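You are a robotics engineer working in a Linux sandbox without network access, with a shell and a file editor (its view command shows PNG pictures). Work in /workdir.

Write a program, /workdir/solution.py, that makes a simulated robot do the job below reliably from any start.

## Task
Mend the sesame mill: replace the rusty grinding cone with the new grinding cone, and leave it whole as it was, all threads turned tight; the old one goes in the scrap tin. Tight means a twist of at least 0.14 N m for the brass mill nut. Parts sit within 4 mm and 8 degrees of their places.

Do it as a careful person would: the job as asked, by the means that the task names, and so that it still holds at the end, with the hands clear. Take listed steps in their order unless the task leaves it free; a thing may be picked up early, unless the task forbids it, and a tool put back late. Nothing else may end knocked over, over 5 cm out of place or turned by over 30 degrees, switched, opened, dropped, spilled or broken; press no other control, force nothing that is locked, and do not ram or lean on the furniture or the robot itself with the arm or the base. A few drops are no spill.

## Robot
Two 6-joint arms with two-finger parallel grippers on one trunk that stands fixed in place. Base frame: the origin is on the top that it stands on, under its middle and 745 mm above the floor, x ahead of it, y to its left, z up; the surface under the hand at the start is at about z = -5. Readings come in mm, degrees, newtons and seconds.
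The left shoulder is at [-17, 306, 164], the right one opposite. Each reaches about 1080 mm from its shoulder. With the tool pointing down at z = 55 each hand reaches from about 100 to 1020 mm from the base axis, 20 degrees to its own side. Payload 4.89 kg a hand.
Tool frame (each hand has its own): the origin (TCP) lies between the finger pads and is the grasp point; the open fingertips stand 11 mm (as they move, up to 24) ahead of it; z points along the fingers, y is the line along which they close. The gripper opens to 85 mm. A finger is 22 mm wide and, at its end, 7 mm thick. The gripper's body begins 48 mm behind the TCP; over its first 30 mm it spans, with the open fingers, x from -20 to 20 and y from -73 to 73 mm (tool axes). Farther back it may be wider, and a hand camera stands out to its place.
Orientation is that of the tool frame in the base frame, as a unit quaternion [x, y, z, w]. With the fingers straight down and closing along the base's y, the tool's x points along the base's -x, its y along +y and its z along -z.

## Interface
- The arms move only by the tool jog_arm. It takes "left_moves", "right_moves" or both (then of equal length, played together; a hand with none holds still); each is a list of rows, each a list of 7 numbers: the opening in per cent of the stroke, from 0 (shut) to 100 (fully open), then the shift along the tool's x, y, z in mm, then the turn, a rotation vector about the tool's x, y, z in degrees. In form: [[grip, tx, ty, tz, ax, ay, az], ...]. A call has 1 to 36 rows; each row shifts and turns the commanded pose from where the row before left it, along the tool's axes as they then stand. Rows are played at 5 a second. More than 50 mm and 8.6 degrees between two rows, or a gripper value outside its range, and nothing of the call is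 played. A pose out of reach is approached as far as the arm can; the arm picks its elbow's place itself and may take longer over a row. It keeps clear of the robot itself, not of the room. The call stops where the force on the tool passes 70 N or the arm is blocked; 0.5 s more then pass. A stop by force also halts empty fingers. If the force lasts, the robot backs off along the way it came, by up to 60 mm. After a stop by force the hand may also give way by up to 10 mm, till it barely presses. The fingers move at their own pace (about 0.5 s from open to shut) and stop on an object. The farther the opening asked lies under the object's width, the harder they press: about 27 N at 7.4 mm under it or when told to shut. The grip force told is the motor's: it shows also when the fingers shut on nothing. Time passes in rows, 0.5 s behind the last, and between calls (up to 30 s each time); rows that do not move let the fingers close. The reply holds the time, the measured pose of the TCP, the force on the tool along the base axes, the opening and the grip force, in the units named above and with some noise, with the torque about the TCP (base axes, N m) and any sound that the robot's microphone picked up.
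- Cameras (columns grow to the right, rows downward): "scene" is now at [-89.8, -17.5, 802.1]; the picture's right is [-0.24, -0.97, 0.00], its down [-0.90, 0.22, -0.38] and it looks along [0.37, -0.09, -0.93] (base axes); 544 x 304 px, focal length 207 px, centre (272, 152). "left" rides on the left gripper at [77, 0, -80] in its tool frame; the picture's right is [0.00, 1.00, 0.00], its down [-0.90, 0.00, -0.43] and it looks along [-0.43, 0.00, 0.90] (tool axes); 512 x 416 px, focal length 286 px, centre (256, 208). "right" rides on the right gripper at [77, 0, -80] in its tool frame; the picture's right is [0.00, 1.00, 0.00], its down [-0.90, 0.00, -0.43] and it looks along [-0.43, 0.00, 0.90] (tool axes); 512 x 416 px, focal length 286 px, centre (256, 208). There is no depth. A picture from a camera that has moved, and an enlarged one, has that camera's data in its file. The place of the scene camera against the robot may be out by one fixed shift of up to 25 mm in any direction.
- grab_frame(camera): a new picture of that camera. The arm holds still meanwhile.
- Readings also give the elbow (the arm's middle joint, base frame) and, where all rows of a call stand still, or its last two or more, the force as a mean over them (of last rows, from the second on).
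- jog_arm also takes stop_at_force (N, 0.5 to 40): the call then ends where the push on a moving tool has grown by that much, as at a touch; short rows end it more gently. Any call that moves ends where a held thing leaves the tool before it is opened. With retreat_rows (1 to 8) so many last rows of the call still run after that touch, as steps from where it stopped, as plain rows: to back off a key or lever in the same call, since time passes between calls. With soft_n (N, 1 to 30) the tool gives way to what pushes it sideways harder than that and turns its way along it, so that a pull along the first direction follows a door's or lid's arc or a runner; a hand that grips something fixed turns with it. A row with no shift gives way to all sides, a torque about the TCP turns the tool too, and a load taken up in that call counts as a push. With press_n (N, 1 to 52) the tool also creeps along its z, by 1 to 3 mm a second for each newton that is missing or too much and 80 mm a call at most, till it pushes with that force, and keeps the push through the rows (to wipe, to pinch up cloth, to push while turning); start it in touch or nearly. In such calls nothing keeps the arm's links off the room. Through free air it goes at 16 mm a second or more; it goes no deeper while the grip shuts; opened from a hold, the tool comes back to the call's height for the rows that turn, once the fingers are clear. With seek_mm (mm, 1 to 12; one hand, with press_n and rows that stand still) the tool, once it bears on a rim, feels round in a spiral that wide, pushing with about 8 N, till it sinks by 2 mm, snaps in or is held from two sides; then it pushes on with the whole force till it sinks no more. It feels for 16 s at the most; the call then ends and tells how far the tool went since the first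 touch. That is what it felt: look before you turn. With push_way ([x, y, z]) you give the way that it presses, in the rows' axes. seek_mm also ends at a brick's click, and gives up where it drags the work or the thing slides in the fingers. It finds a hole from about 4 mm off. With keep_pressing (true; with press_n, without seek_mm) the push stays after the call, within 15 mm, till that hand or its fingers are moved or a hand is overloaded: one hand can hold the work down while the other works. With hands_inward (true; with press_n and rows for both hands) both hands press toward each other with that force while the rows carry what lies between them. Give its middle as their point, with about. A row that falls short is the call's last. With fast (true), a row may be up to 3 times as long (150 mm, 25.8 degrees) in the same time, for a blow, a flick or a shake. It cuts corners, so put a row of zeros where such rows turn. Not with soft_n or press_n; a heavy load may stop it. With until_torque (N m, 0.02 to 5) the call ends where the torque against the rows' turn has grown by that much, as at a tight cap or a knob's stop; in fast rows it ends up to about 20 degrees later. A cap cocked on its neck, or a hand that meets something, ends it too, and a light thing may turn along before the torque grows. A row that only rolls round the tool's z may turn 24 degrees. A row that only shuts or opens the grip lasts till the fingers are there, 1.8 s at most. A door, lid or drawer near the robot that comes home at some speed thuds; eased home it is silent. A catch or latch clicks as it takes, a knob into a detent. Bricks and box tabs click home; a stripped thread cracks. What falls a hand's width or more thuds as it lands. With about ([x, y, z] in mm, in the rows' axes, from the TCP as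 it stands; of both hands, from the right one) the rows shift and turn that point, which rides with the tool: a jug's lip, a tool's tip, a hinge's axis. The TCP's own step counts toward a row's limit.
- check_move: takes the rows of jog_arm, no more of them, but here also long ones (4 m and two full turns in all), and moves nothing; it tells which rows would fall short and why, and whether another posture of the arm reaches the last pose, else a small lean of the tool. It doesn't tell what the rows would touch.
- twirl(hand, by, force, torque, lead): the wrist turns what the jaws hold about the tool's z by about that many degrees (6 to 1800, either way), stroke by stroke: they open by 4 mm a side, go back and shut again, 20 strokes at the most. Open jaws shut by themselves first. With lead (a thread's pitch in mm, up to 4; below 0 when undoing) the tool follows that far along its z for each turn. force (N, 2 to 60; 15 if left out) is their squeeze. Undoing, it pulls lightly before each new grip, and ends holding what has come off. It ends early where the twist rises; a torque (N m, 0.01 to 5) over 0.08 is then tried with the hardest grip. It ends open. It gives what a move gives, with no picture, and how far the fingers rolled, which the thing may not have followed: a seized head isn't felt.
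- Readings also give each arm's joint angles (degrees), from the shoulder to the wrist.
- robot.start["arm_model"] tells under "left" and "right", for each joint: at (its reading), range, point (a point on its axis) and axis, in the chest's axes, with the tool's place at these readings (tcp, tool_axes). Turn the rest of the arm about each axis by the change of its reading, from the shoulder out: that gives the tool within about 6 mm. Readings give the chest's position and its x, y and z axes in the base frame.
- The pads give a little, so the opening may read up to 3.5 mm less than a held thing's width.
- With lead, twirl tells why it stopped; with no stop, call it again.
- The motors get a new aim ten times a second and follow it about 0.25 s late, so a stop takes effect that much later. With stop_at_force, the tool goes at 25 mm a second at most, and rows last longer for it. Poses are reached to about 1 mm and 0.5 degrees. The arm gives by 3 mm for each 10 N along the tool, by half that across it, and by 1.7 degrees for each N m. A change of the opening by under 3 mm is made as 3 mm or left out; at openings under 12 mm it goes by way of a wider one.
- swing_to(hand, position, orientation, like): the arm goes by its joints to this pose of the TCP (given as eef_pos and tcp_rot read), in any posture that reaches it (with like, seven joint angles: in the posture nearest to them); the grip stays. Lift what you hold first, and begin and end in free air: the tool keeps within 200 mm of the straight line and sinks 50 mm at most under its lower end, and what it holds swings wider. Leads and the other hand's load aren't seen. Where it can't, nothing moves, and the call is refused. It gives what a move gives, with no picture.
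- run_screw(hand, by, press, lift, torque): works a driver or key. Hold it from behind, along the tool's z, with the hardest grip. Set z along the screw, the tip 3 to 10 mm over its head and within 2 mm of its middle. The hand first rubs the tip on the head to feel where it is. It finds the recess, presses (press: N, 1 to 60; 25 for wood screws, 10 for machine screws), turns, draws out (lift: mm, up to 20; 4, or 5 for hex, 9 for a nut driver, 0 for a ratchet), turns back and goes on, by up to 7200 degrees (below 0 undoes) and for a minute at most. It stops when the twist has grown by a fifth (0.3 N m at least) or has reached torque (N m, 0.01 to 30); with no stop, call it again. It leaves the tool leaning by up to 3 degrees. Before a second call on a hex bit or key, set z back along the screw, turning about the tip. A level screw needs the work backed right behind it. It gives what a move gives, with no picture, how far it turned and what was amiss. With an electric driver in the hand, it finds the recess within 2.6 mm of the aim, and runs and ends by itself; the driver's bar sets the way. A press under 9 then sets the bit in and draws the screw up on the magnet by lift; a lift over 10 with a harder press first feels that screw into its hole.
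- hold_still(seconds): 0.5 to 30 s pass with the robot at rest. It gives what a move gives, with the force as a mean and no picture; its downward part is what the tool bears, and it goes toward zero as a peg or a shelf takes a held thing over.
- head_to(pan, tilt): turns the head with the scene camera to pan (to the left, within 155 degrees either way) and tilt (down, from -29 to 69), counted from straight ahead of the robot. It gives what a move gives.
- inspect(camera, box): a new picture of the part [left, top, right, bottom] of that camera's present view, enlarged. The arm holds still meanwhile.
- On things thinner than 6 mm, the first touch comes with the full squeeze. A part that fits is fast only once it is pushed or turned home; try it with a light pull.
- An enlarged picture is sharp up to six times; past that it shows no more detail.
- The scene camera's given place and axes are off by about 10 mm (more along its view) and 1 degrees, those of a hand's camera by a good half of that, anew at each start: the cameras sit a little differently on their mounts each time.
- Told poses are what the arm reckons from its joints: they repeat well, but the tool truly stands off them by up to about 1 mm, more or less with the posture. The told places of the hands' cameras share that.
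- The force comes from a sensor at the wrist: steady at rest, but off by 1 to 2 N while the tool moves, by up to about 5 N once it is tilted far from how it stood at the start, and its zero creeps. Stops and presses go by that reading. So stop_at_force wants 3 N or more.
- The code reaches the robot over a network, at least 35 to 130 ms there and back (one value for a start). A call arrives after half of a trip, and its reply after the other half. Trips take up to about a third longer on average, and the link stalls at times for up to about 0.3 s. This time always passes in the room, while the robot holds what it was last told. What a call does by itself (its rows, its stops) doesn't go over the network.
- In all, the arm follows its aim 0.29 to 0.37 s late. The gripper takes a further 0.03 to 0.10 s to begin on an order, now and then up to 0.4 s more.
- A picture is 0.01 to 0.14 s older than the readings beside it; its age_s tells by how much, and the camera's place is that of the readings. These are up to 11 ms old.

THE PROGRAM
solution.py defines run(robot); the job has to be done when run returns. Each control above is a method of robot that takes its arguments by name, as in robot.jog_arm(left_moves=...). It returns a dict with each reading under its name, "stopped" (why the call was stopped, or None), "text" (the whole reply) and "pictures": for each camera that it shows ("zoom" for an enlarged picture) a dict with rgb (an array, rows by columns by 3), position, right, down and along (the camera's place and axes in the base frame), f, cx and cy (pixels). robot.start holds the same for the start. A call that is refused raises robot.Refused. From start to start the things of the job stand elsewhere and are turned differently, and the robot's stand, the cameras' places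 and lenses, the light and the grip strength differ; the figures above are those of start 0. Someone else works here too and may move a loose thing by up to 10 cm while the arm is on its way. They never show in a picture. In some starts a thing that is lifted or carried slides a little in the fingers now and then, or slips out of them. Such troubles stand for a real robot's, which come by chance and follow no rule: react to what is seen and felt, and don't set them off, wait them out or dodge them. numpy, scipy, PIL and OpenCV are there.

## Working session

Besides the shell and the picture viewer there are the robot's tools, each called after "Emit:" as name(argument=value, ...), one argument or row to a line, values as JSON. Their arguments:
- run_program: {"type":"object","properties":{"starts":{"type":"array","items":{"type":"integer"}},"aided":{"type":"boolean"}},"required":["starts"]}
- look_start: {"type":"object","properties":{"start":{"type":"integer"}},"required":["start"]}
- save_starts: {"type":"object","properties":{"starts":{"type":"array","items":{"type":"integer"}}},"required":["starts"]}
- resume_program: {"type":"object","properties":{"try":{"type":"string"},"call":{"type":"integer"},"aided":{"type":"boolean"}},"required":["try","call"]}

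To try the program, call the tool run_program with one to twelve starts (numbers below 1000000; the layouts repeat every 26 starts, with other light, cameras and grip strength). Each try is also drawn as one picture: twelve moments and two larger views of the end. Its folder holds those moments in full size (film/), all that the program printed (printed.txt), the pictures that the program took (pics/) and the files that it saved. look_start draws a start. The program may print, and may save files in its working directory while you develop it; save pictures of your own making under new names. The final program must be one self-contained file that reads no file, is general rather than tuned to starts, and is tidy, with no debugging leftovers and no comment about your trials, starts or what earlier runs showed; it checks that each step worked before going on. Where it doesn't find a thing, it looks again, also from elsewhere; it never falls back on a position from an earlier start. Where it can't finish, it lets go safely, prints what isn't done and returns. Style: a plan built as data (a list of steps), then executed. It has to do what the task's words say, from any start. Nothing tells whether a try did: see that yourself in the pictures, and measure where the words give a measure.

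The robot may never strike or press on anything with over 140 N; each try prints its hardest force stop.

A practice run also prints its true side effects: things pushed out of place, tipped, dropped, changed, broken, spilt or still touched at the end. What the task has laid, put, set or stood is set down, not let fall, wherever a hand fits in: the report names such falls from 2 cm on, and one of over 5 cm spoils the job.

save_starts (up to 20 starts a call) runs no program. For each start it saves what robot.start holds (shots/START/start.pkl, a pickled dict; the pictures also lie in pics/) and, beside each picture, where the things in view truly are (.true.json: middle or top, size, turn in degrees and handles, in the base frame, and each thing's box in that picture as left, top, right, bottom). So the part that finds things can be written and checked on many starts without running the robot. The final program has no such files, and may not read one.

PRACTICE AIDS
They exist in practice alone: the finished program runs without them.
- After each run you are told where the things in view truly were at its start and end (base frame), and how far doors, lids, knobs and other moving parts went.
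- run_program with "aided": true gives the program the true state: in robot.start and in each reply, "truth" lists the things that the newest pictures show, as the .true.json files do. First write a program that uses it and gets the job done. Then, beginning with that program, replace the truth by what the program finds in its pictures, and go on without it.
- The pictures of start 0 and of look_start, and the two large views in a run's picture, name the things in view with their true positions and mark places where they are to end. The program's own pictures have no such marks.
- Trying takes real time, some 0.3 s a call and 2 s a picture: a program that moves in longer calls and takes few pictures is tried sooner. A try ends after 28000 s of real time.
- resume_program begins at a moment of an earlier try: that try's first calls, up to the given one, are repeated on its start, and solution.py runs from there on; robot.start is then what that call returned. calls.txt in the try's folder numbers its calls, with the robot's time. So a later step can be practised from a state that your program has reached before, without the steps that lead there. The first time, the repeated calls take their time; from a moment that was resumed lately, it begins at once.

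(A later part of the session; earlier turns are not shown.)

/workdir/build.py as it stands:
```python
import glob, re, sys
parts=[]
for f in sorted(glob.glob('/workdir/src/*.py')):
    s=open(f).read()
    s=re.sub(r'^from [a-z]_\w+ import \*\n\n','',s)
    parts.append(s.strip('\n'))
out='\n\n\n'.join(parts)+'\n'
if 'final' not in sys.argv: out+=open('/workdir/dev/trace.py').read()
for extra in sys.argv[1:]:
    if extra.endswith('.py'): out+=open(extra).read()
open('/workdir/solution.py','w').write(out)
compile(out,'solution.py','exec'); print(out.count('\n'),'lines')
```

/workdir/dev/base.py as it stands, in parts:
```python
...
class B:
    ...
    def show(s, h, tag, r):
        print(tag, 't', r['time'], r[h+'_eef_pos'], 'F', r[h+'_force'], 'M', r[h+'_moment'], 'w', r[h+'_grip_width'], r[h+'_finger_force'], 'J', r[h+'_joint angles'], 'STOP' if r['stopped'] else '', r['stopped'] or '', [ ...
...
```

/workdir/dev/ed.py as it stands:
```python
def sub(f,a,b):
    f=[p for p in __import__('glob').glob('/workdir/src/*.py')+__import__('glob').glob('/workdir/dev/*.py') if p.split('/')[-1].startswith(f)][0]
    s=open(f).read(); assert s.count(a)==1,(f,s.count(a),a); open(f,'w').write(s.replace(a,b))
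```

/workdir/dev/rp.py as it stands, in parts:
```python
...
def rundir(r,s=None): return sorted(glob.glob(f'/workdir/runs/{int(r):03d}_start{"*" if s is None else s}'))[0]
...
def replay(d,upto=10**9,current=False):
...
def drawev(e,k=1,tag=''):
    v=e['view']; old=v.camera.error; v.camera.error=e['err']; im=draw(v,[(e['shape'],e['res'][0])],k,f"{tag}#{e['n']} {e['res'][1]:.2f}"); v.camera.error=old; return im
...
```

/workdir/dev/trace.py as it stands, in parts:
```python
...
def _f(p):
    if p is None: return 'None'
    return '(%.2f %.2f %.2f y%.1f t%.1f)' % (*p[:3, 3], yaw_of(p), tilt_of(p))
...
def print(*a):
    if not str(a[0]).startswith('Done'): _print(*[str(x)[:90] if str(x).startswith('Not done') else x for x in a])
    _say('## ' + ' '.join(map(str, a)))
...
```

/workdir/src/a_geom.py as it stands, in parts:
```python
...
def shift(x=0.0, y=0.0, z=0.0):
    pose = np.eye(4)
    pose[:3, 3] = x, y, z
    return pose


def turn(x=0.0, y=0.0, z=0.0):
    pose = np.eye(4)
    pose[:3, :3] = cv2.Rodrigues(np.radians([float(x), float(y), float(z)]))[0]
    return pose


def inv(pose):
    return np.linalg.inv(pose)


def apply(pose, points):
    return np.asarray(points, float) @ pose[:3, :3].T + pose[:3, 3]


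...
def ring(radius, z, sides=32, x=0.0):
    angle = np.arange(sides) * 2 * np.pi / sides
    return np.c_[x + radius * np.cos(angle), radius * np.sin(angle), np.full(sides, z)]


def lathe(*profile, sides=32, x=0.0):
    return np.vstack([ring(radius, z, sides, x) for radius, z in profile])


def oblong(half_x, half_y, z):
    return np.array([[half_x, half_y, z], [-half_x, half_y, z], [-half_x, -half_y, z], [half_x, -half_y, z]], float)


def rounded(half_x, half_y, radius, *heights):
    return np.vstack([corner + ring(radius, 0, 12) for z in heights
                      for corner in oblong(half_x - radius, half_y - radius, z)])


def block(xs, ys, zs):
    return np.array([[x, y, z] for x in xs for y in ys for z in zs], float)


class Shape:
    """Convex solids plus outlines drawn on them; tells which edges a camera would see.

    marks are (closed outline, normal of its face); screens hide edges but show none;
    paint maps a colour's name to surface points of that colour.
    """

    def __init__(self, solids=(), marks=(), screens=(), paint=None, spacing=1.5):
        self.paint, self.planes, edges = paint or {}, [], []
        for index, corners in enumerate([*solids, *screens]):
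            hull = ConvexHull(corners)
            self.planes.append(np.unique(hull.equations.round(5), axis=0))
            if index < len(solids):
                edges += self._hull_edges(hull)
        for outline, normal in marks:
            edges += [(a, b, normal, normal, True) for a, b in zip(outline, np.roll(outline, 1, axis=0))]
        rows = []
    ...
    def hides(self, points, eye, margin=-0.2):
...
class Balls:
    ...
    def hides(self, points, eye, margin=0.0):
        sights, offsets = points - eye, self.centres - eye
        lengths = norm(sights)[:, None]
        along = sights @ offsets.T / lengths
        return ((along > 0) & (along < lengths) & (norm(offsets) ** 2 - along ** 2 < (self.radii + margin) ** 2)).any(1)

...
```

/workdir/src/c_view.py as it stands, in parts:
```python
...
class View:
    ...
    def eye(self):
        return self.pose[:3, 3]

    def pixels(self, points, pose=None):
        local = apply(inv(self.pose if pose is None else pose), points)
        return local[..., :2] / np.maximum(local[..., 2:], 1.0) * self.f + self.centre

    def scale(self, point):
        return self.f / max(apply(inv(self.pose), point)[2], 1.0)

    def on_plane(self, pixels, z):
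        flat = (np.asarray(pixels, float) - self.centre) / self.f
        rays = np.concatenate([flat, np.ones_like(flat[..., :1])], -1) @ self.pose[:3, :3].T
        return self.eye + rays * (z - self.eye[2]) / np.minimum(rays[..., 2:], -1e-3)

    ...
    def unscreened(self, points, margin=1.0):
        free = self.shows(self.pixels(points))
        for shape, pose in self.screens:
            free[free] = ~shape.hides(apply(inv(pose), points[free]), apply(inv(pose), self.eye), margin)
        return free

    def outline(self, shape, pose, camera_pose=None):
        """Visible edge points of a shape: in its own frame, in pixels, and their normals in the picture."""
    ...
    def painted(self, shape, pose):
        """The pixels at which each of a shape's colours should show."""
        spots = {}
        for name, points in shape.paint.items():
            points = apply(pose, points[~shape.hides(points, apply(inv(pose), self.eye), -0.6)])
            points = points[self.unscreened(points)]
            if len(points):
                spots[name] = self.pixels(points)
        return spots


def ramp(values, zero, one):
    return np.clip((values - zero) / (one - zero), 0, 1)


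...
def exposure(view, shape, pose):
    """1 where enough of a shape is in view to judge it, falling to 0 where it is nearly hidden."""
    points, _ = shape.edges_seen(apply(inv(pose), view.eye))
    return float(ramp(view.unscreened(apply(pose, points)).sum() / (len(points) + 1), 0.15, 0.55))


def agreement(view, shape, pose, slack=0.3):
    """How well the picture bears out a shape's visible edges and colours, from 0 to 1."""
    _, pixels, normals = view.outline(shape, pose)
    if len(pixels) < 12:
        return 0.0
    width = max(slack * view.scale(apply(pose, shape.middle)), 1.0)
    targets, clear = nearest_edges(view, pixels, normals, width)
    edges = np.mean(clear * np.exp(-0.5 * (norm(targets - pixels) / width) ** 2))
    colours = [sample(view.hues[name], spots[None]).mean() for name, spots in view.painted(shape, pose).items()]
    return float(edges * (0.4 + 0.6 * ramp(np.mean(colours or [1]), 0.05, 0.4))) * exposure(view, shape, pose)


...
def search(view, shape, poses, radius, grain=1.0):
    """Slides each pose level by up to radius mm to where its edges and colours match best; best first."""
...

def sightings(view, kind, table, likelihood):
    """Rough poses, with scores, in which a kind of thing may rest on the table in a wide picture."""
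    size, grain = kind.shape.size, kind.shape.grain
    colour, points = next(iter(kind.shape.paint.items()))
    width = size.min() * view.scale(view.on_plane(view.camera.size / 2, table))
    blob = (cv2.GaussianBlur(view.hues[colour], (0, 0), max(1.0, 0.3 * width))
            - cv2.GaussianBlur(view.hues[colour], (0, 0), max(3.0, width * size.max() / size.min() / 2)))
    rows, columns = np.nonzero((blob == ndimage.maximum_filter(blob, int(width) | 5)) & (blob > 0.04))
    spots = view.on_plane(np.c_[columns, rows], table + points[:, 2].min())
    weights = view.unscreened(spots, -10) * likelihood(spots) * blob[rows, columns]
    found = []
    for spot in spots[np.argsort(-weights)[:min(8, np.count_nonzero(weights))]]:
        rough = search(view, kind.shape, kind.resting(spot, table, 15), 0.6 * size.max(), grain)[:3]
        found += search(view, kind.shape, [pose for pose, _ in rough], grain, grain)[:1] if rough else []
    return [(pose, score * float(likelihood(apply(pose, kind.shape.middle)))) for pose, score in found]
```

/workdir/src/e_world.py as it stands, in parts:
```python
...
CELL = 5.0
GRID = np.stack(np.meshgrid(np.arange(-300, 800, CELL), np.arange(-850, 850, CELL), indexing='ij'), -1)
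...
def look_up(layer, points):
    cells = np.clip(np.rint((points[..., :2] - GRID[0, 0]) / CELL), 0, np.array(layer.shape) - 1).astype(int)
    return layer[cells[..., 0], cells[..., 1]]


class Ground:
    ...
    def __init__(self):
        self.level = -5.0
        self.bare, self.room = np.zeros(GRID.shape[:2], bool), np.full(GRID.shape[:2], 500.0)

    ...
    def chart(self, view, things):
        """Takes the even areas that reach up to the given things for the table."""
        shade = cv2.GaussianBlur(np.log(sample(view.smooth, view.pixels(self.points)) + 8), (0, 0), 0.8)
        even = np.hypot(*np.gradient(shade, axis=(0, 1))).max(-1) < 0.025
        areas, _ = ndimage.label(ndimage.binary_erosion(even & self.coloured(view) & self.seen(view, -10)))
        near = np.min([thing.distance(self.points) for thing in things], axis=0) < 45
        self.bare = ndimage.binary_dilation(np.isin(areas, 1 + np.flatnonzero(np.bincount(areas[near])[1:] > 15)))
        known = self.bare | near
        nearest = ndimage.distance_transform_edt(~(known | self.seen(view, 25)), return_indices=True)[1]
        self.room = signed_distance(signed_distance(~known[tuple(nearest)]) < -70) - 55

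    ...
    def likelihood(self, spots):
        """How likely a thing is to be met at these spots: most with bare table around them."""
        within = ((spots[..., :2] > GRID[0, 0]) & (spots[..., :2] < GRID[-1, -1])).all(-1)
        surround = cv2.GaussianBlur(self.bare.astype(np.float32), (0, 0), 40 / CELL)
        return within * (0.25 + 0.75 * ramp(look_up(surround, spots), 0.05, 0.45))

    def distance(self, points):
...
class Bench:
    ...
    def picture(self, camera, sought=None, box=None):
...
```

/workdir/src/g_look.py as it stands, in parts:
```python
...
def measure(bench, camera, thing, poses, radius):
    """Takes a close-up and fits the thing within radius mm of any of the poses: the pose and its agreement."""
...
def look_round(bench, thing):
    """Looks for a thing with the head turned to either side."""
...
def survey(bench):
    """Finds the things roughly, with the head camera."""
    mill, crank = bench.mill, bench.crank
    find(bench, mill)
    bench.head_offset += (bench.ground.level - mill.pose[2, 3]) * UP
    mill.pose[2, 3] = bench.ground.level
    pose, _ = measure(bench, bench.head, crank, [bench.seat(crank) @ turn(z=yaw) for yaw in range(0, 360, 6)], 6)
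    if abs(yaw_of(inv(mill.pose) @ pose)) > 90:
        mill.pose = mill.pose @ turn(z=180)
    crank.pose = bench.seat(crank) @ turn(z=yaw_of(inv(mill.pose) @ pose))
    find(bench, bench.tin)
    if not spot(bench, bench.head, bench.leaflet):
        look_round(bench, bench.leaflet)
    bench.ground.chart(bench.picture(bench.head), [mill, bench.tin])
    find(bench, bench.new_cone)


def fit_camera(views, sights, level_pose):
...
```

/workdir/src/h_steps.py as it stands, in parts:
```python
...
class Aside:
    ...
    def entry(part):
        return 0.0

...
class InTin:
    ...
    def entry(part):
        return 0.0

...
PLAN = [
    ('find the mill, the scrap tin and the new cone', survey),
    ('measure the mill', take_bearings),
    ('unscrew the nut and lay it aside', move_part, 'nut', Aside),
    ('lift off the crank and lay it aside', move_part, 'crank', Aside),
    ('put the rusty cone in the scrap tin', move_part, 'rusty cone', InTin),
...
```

View /tmp/m.png

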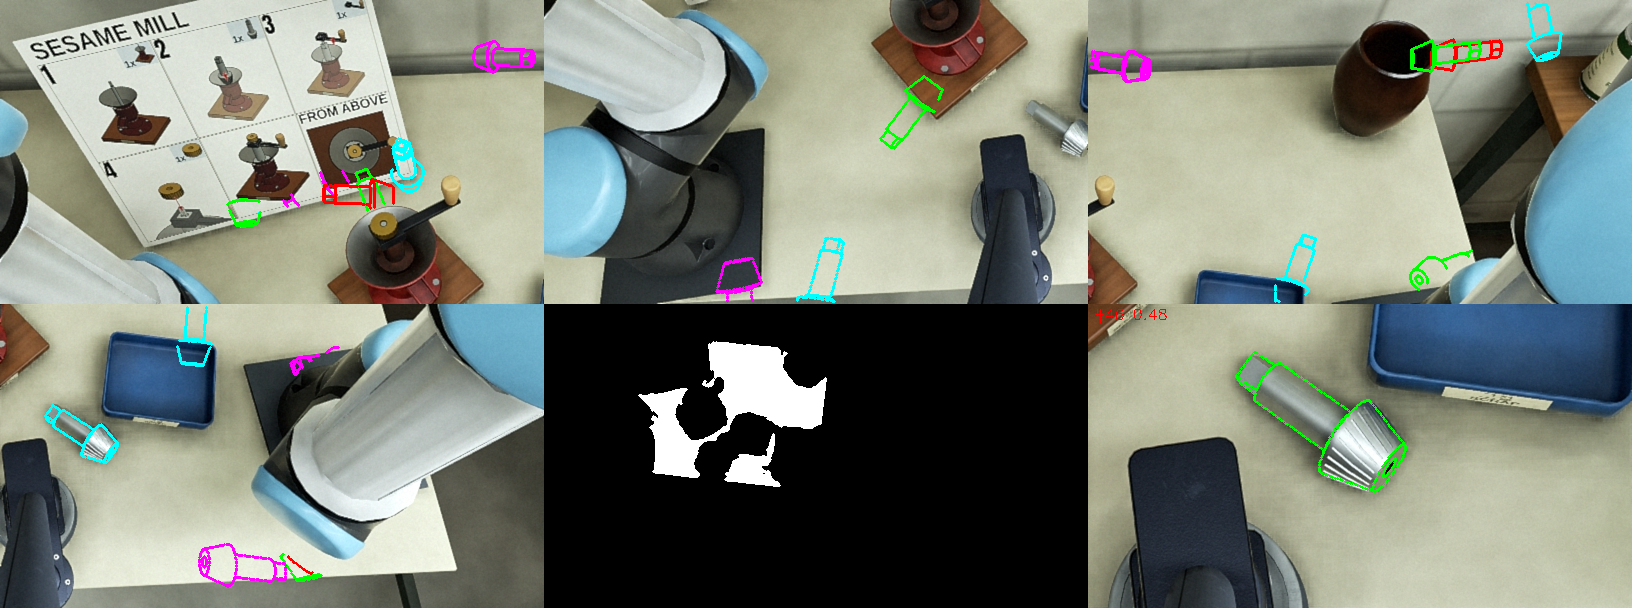

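```bash
cd /workdir && cat > src/b_models.py <<'E'
from a_geom import *

# ---------------------------------------------------------------- the things of the job
# Each has its origin under its axis, z up as it sits in the mill; the crank points along x.

BOARD_TOP, HOPPER_TOP, SPINDLE_TOP = 17.3, 142.0, 198.6
NUT_TRAVEL = 7.3
SAG = 4.5
TIN_FLOOR = 4.0
UPRIGHT = np.eye(4)


class Kind:
    """How a thing looks, the room it takes, and the ways it can rest: (tipping, period of its look in yaw)."""

    def __init__(self, shape, bulk, rests):
        self.shape, self.bulk, self.rests = shape, Shape(screens=bulk), rests

    def lowest(self, pose):
        return apply(pose, self.shape.corners)[:, 2].min()

    def laid(self, attitude, spot, level, anchor=None):
        """The pose in which it rests on that level with the anchor, or else its middle, over the spot."""
        anchor = apply(attitude, self.shape.middle if anchor is None else anchor)
        return shift(spot[0] - anchor[0], spot[1] - anchor[1], level - self.lowest(attitude)) @ attitude

    def resting(self, spot, level, step, anchor=None):
        return [self.laid(turn(z=yaw) @ tipping, spot, level, anchor)
                for tipping, period in self.rests for yaw in np.arange(0, period, step)]


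class PartKind(Kind):
    """A part of the mill: it fits every symmetry degrees, at the height seat, after sliding on by entry.

    The fingers take it at the height waist, where it has that width, from any of so many sides.
    """

    def __init__(self, shape, bulk, rests, symmetry, seat, entry, waist, width, sides):
        super().__init__(shape, bulk, rests)
        self.symmetry, self.seat, self.entry = symmetry, seat, entry
        self.waist, self.width, self.sides = waist, width, sides
        self.yaws = [yaw for yaw in range(-42, 43, 6) if abs(yaw) <= rests[0][1] / 2]


def cone_kind(colour):
    shape = Shape([lathe((15.2, 0), (24.1, 30), (13, 34)), lathe((13, 34), (13, 85)),
                   block((-8.75, 8.75), (-8.75, 8.75), (85, 100))],
                  marks=[(ring(5.9, 100), (0, 0, 1)), (ring(5.9, 0), (0, 0, -1))],
                  paint=[(colour, np.vstack([ring(18.5, 32, 12), ring(13, 50, 6), ring(13, 72, 6), oblong(7, 7, 100)]))])
    bulk = [lathe((16, 0), (25, 30), (13, 35), sides=12), lathe((13.5, 34), (13.5, 85), sides=12),
            block((-8.5, 8.5), (-8.5, 8.5), (85, 99))]
    return PartKind(shape, bulk, [(UPRIGHT, 90), (turn(y=99), 360), (turn(y=72), 360)],
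                    symmetry=90, seat=83.0, entry=115.6, waist=72, width=26, sides=12)


def leaflet_kind():
    face = shift(y=-95, z=2) @ turn(x=62)
    sheet = apply(face, block((-210, 210), (0, 297), (-0.5, 0)))

    def printed(spots):
        return apply(face, [(u, v, 0) for u, v in spots])

    drawings = [[(76, 15), (187, 15), (187, 113), (76, 113)], [(-181, 168), (-128, 138), (-88, 165)],
                [(-55, 41), (8, 10), (56, 39)]]
    paint = [('brown', printed(product((85, 178), (25, 103)))),
             ('brown', printed([(-155, 165), (-132, 155), (-108, 165), (-132, 185), (-28, 38), (5, 26), (32, 38), (0, 60)])),
             ('paper', printed([*product((-190, -75, 62), (65, 95, 140, 200)), (-25, 145), (60, 283), (180, 283), (190, 190)]))]
    shape = Shape([sheet], [(printed(drawing), face[:3, 2]) for drawing in drawings], paint=paint, tint=0.85, spacing=8)
    return Kind(shape, [np.vstack([sheet, oblong(210, 97, 0)])], [(UPRIGHT, 360)])


SPINDLE = Shape(screens=[lathe((4.5, 183), (4.5, SPINDLE_TOP), sides=8)])
MILL = Kind(
    Shape([block((-84.7, 84.7), (-74.6, 74.6), (0, BOARD_TOP)), lathe((51.7, BOARD_TOP), (51.7, 24.4)),
           lathe((32.6, 113.5), (57.1, 139.7), (55.8, HOPPER_TOP), sides=96)],
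          screens=[lathe((32.6, 75), (32.6, 113.5), sides=12), lathe((26, 24), (26, 75), sides=8),
                   lathe((18, 139), (23, 201), sides=8)],
          paint=[('brown', np.vstack([oblong(75, 65, 17.5), oblong(75, 25, 17.5), oblong(30, 65, 17.5)]))], spacing=4),
    [block((-85, 85), (-75, 75), (0, 18)), lathe((55, 18), (59, 142), sides=12), lathe((6, 140), (6, 199), sides=8)],
    [(UPRIGHT, 180)])
TIN = Kind(
    Shape([rounded(74.6, 59.6, 10, 0, 30)], paint=[('blue', np.vstack([oblong(55, 40, 30), oblong(20, 15, 30)]))],
          spacing=4),
    [block((-75, 75), (y, y + 4), (0, 30)) for y in (-60, 56)] + [block((x, x + 4), (-60, 60), (0, 30)) for x in (-75, 71)],
    [(UPRIGHT, 180)])
NUT = PartKind(
    Shape([lathe((15.05, 5), (15.05, 16), sides=48), lathe((8, 0), (8, 5))],
          marks=[(ring(4.35, 16, 24), (0, 0, 1)), (ring(4.35, 0, 24), (0, 0, -1))],
          paint=[('brass', np.vstack([ring(10, 16, 8), ring(15, 10, 8), ring(11.5, 5, 8)]))]),
    [lathe((15.5, 0), (15.5, 16), sides=12)],
    [(UPRIGHT, 1), (turn(y=90), 360), (turn(y=180), 1)],
    symmetry=30, seat=184.0, entry=7.3, waist=10.5, width=30, sides=12)
CRANK = PartKind(
    Shape([block((-15.9, 15.9), (-15.9, 15.9), (0, 14.8)), block((15.9, 98), (-6.8, 6.8), (0.5, 5.9)),
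           lathe((7, 5.9), (11.3, 30), (11.7, 40), (10, 44), sides=16, x=88)],
          marks=[(oblong(9.35, 9.35, 14.8), (0, 0, 1)), (oblong(9.35, 9.35, 0), (0, 0, -1))],
          paint=[('brass', np.vstack([ring(6, 44, 4, 88), ring(11.3, 30, 6, 88)])),
                 ('black', np.vstack([oblong(12.5, 12.5, 14.8), oblong(12.5, 12.5, 0), block((30, 45, 60), (0,), (0.5, 5.9))]))]),
    [block((-16, 16), (-16, 16), (0, 15)), block((16, 98), (-7, 7), (0, 6)), lathe((12, 6), (12, 44), sides=8, x=88)],
    [(UPRIGHT, 360)], symmetry=360, seat=168.5, entry=14.5, waist=7.5, width=32, sides=2)
KINDS = {'mill': MILL, 'scrap tin': TIN, 'leaflet': leaflet_kind(), 'nut': NUT, 'crank': CRANK,
         'rusty cone': cone_kind('brown'), 'new cone': cone_kind('steel')}
E
cat > /tmp/e.py <<'E'
import sys; sys.path.insert(0,'/workdir/dev')
from ed import sub
sub('a_','''    paint maps a colour's name to surface points of that colour.
    """

    def __init__(self, solids=(), marks=(), screens=(), paint=None, spacing=1.5):
        self.paint, self.planes, edges = paint or {}, [], []''','''    paint lists (colour, surface points of that colour), of which the share tint can be counted on to show.
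    """

    def __init__(self, solids=(), marks=(), screens=(), paint=(), tint=0.4, spacing=1.5):
        self.paint, self.tint, self.planes, edges = paint, tint, [], []''')
sub('c_','''        spots = {}
        for name, points in shape.paint.items():
            points = apply(pose, points[~shape.hides(points, apply(inv(pose), self.eye), -0.6)])
            points = points[self.unscreened(points)]
            if len(points):
                spots[name] = self.pixels(points)
        return spots
''','''        for name, points in shape.paint:
            points = apply(pose, points[~shape.hides(points, apply(inv(pose), self.eye), -0.6)])
            points = points[self.unscreened(points)]
            if len(points):
                yield name, self.pixels(points)
''')
sub('c_','''view.painted(shape, pose).items()]
    return float(edges * (0.4 + 0.6 * ramp(np.mean(colours or [1]), 0.05, 0.4))) * exposure(view, shape, pose)''',
'''view.painted(shape, pose)]
    tinted = ramp(np.mean(colours or [0.4]), shape.tint - 0.35, shape.tint)
    return float(edges * (0.4 + 0.6 * tinted)) * exposure(view, shape, pose)''')
sub('c_','''view.painted(shape, pose).items()]
        if shape.paint:
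            score *= 0.25''','''view.painted(shape, pose)]
        score *= 0.25''')
s=open('src/c_view.py').read(); i=s.index('def sightings')
open('src/c_view.py','w').write(s[:i]+'''def sightings(view, kind, table, likelihood):
    """Rough poses, with scores, in which a kind of thing may rest on the table, at patches of its first colour."""
    shape = kind.shape
    colour, points = shape.paint[0]
    extent = np.ptp(points, axis=0).max()
    width = extent * view.scale(view.on_plane(view.camera.size / 2, table))
    blob = (cv2.GaussianBlur(view.hues[colour], (0, 0), max(1.0, 0.25 * width))
            - cv2.GaussianBlur(view.hues[colour], (0, 0), max(3.0, 0.7 * width)))
    rows, columns = np.nonzero((blob == ndimage.maximum_filter(blob, int(width) | 5)) & (blob > 0.04))
    spots = view.on_plane(np.c_[columns, rows], table + points[:, 2].min())
    weights = view.unscreened(spots, -10) * likelihood(spots) * blob[rows, columns]
    found = []
    for spot in spots[np.argsort(-weights)[:min(8, np.count_nonzero(weights))]]:
        rough = search(view, shape, kind.resting(spot, table, 15, points.mean(0)), 20 + 0.5 * extent, shape.grain)[:3]
        found += search(view, shape, [pose for pose, _ in rough], shape.grain, shape.grain)[:1] if rough else []
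    return [(pose, score * float(likelihood(apply(pose, shape.middle)))) for pose, score in found]
''')
sub('e_','''        """How likely a thing is to be met at these spots: most with bare table around them."""
        within = ((spots[..., :2] > GRID[0, 0]) & (spots[..., :2] < GRID[-1, -1])).all(-1)
        surround = cv2.GaussianBlur(self.bare.astype(np.float32), (0, 0), 40 / CELL)
        return within * (0.25 + 0.75 * ramp(look_up(surround, spots), 0.05, 0.45))
''','''        """How likely a thing is to be met at these spots: most within the table's outline."""
        within = ((spots[..., :2] > GRID[0, 0]) & (spots[..., :2] < GRID[-1, -1])).all(-1)
        beyond = (spots[..., :2] @ self.outline[:, :2].T + self.outline[:, 2]).max(-1)
        return within * (0.25 + 0.75 * ramp(beyond, 40, -20))
''')
sub('e_','''        self.level = -5.0
''','''        self.level, self.outline = -5.0, np.zeros((1, 3))
''')
sub('e_','''        known = self.bare | near
''','''        known = self.bare | near
        self.outline = ConvexHull(GRID[known]).equations
''')
sub('g_','''    if not spot(bench, bench.head, bench.leaflet):
        look_round(bench, bench.leaflet)
    bench.ground.chart(bench.picture(bench.head), [mill, bench.tin])
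''','''    bench.ground.chart(bench.picture(bench.head), [mill, bench.tin])
    if not spot(bench, bench.head, bench.leaflet):
        look_round(bench, bench.leaflet)
''')
E
python /tmp/e.py
cat > /tmp/sv.py <<'E'
def report(bench):
    print(' '.join(f'{t.name} {_f(t.pose)}' for t in (bench.new_cone,bench.leaflet)), [l.split(', ')[1][:3]+l.split('), ')[-1][:-1] for l in _LOG if 'measure(scene' in l])
PLAN[1:]=[('r',report)]
E
python build.py /tmp/sv.py
```

```text
1628 lines
```

Emit:
run_program(
  starts=[0,3,16,17,52,121],
  aided=true,
)

```text
start 0: the program ran to its end; ended at 12 s after 15 calls; force stops 0; side effects: none; picture: runs/020_start0/film.png
truly, at the start (base frame, mm): sesame mill middle [238.0, -258.0, 95.0], turned 89.0 degrees; new grinding cone middle [17.0, -183.0, 45.0], turned -70.0 degrees; mill crank middle [240.0, -215.0, 183.0], turned 89.0 degrees; brass mill nut middle [238.0, -258.0, 187.0], turned 89.0 degrees; rusty grinding cone middle [238.0, -258.0, 129.0], turned 89.0 degrees; scrap tin top [290.0, 25.0, -1.0], turned 53.0 degrees
truly, at the end (base frame, mm): sesame mill middle [238.0, -258.0, 95.0], turned 89.0 degrees; new grinding cone middle [17.0, -183.0, 45.0], turned -70.0 degrees; mill crank middle [240.0, -215.0, 183.0], turned 89.0 degrees; brass mill nut middle [238.0, -258.0, 187.0], turned 89.0 degrees; rusty grinding cone middle [238.0, -258.0, 129.0], turned 89.0 degrees; scrap tin top [290.0, 25.0, -1.0], turned 53.0 degrees
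new cone (17.50 -166.40 -5.00 y21.9 t0.0) leaflet (-161.40 -297.43 -5.42 y98.5 t0.7) ['mil0.71', 'cra0.55', 'scr0.60', 'lea0.47', 'lea0.11', 'lea0.17', 'new0.67']
calls 15 cpu 10

start 3: the program ran to its end; ended at 9 s after 18 calls; force stops 0; side effects: none; picture: runs/020_start3/film.png
truly, at the start (base frame, mm): sesame mill middle [180.0, -116.0, 96.0], turned 131.0 degrees; new grinding cone middle [158.0, 108.0, 47.0], turned -138.0 degrees; mill crank middle [152.0, -83.0, 185.0], turned 131.0 degrees; brass mill nut middle [180.0, -116.0, 189.0], turned 131.0 degrees; rusty grinding cone middle [180.0, -116.0, 130.0], turned 131.0 degrees; scrap tin top [234.0, 286.0, 1.0], turned 78.0 degrees
truly, at the end (base frame, mm): sesame mill middle [180.0, -116.0, 96.0], turned 131.0 degrees; new grinding cone middle [158.0, 108.0, 47.0], turned -138.0 degrees; mill crank middle [152.0, -83.0, 185.0], turned 131.0 degrees; brass mill nut middle [180.0, -116.0, 189.0], turned 131.0 degrees; rusty grinding cone middle [180.0, -116.0, 130.0], turned 131.0 degrees; scrap tin top [234.0, 286.0, 1.0], turned 78.0 degrees
new cone (137.83 94.19 -5.00 y40.8 t0.0) leaflet (-218.87 -190.48 -6.79 y97.9 t0.4) ['mil0.50', 'mil0.21', 'mil0.16', 'mil0.21', 'cra0.48', 'scr0.52', 'lea0.14', 'lea0.21', 'lea0.56', 'new0.61']
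calls 18 cpu 9

start 16: the program ran to its end; ended at 10 s after 16 calls; force stops 0; side effects: none; picture: runs/020_start16/film.png
truly, at the start (base frame, mm): sesame mill middle [169.0, -155.0, 98.0], turned 134.0 degrees; new grinding cone middle [189.0, 32.0, 49.0], turned 143.0 degrees; mill crank middle [139.0, -124.0, 186.0], turned 134.0 degrees; brass mill nut middle [169.0, -155.0, 191.0], turned 134.0 degrees; rusty grinding cone middle [169.0, -155.0, 132.0], turned 134.0 degrees; scrap tin top [309.0, 270.0, 3.0], turned 87.0 degrees
truly, at the end (base frame, mm): sesame mill middle [169.0, -155.0, 98.0], turned 134.0 degrees; new grinding cone middle [189.0, 32.0, 49.0], turned 143.0 degrees; mill crank middle [139.0, -124.0, 186.0], turned 134.0 degrees; brass mill nut middle [169.0, -155.0, 191.0], turned 134.0 degrees; rusty grinding cone middle [169.0, -155.0, 132.0], turned 134.0 degrees; scrap tin top [309.0, 270.0, 3.0], turned 87.0 degrees
new cone (201.11 36.09 -5.00 y53.1 t0.0) leaflet (-178.04 -231.49 -7.02 y85.9 t0.6) ['mil0.62', 'cra0.46', 'scr0.61', 'lea0.10', 'lea0.26', 'lea0.48', 'lea0.11', 'new0.77']
calls 16 cpu 9

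start 17: the program ran to its end; ended at 14 s after 18 calls; force stops 0; side effects: none; picture: runs/020_start17/film.png
truly, at the start (base frame, mm): sesame mill middle [243.0, 58.0, 92.0], turned -56.0 degrees; new grinding cone middle [99.0, -76.0, 12.0], turned 113.0 degrees; mill crank middle [262.0, 19.0, 181.0], turned -66.0 degrees; brass mill nut middle [243.0, 58.0, 185.0], turned -56.0 degrees; rusty grinding cone middle [244.0, 58.0, 126.0], turned -66.0 degrees; scrap tin top [152.0, -196.0, -3.0], turned -107.0 degrees; sesame mill leaflet middle [492.0, 246.0, 126.0], turned -81.0 degrees
truly, at the end (base frame, mm): sesame mill middle [243.0, 58.0, 92.0], turned -56.0 degrees; new grinding cone middle [99.0, -76.0, 12.0], turned 113.0 degrees; mill crank middle [262.0, 19.0, 181.0], turned -66.0 degrees; brass mill nut middle [243.0, 58.0, 185.0], turned -56.0 degrees; rusty grinding cone middle [244.0, 58.0, 126.0], turned -66.0 degrees; scrap tin top [152.0, -196.0, -3.0], turned -107.0 degrees; sesame mill leaflet middle [492.0, 246.0, 126.0], turned -81.0 degrees
new cone (60.18 -108.61 23.96 y-108.5 t99.8) leaflet (498.13 246.79 -3.85 y-80.8 t0.4) ['mil0.72', 'cra0.47', 'scr0.62', 'lea0.15', 'lea0.12', 'lea0.64', 'new0.49', 'new0.21', 'new0.27', 'new0.11']
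calls 18 cpu 14

start 52: the program ran to its end; ended at 11 s after 13 calls; force stops 0; side effects: none; picture: runs/020_start52/film.png
truly, at the start (base frame, mm): sesame mill middle [238.0, -258.0, 93.0], turned 89.0 degrees; new grinding cone middle [17.0, -183.0, 43.0], turned -70.0 degrees; mill crank middle [240.0, -215.0, 181.0], turned 89.0 degrees; brass mill nut middle [238.0, -258.0, 185.0], turned 89.0 degrees; rusty grinding cone middle [238.0, -258.0, 126.0], turned 89.0 degrees; scrap tin top [290.0, 25.0, -3.0], turned 53.0 degrees
truly, at the end (base frame, mm): sesame mill middle [238.0, -258.0, 93.0], turned 89.0 degrees; new grinding cone middle [17.0, -183.0, 43.0], turned -70.0 degrees; mill crank middle [240.0, -215.0, 181.0], turned 89.0 degrees; brass mill nut middle [238.0, -258.0, 185.0], turned 89.0 degrees; rusty grinding cone middle [238.0, -258.0, 126.0], turned 89.0 degrees; scrap tin top [290.0, 25.0, -3.0], turned 53.0 degrees
new cone (8.73 -190.12 -5.00 y19.1 t0.0) leaflet (-162.48 -321.03 -6.83 y98.1 t0.7) ['mil0.70', 'cra0.56', 'scr0.46', 'lea0.63', 'new0.71']
calls 13 cpu 11

start 121: the program ran to its end; ended at 17 s after 20 calls; force stops 0; side effects: none; picture: runs/020_start121/film.png
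truly, at the start (base frame, mm): sesame mill middle [270.0, 96.0, 98.0], turned -7.0 degrees; new grinding cone middle [165.0, -84.0, 30.0], turned -60.0 degrees; mill crank middle [312.0, 82.0, 186.0], turned -19.0 degrees; brass mill nut middle [270.0, 96.0, 190.0], turned -7.0 degrees; rusty grinding cone middle [271.0, 96.0, 131.0], turned -19.0 degrees; scrap tin top [150.0, -192.0, 2.0], turned -107.0 degrees; sesame mill leaflet middle [485.0, 252.0, 131.0], turned -88.0 degrees
truly, at the end (base frame, mm): sesame mill middle [270.0, 96.0, 98.0], turned -7.0 degrees; new grinding cone middle [165.0, -84.0, 30.0], turned -60.0 degrees; mill crank middle [312.0, 82.0, 186.0], turned -19.0 degrees; brass mill nut middle [270.0, 96.0, 190.0], turned -7.0 degrees; rusty grinding cone middle [271.0, 96.0, 131.0], turned -19.0 degrees; scrap tin top [150.0, -192.0, 2.0], turned -107.0 degrees; sesame mill leaflet middle [485.0, 252.0, 131.0], turned -88.0 degrees
new cone (353.47 66.14 13.42 y-5.0 t76.8) leaflet (513.81 267.29 -4.71 y-89.1 t0.6) ['mil0.56', 'mil0.26', 'mil0.22', 'mil0.12', 'cra0.57', 'scr0.68', 'lea0.20', 'lea0.61', 'new0.44', 'new0.29', 'new0.35', 'new0.26']
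calls 20 cpu 15
```

```bash
cd /workdir && cat > /tmp/t.py <<'E'
import sys; sys.path.insert(0,'/workdir/dev')
from rp import *
ns,b,ev,views=replay(rundir(20,121))
E=[e for e in ev if e['shape'] is b.new_cone.kind.shape]
ims=[drawev(max([e for e in E if e['n']==n],key=lambda e:e['res'][1])) for n in sorted({e['n'] for e in E})]
ims.append(views[E[0]['n']-1].rgb)
ns,b,ev,views=replay(rundir(20,52))
ims+=[drawev(e) for e in ev if e['shape'] is b.tin.kind.shape]
sheet(ims,3)
E
python /tmp/t.py
```

```text
(no output)
```

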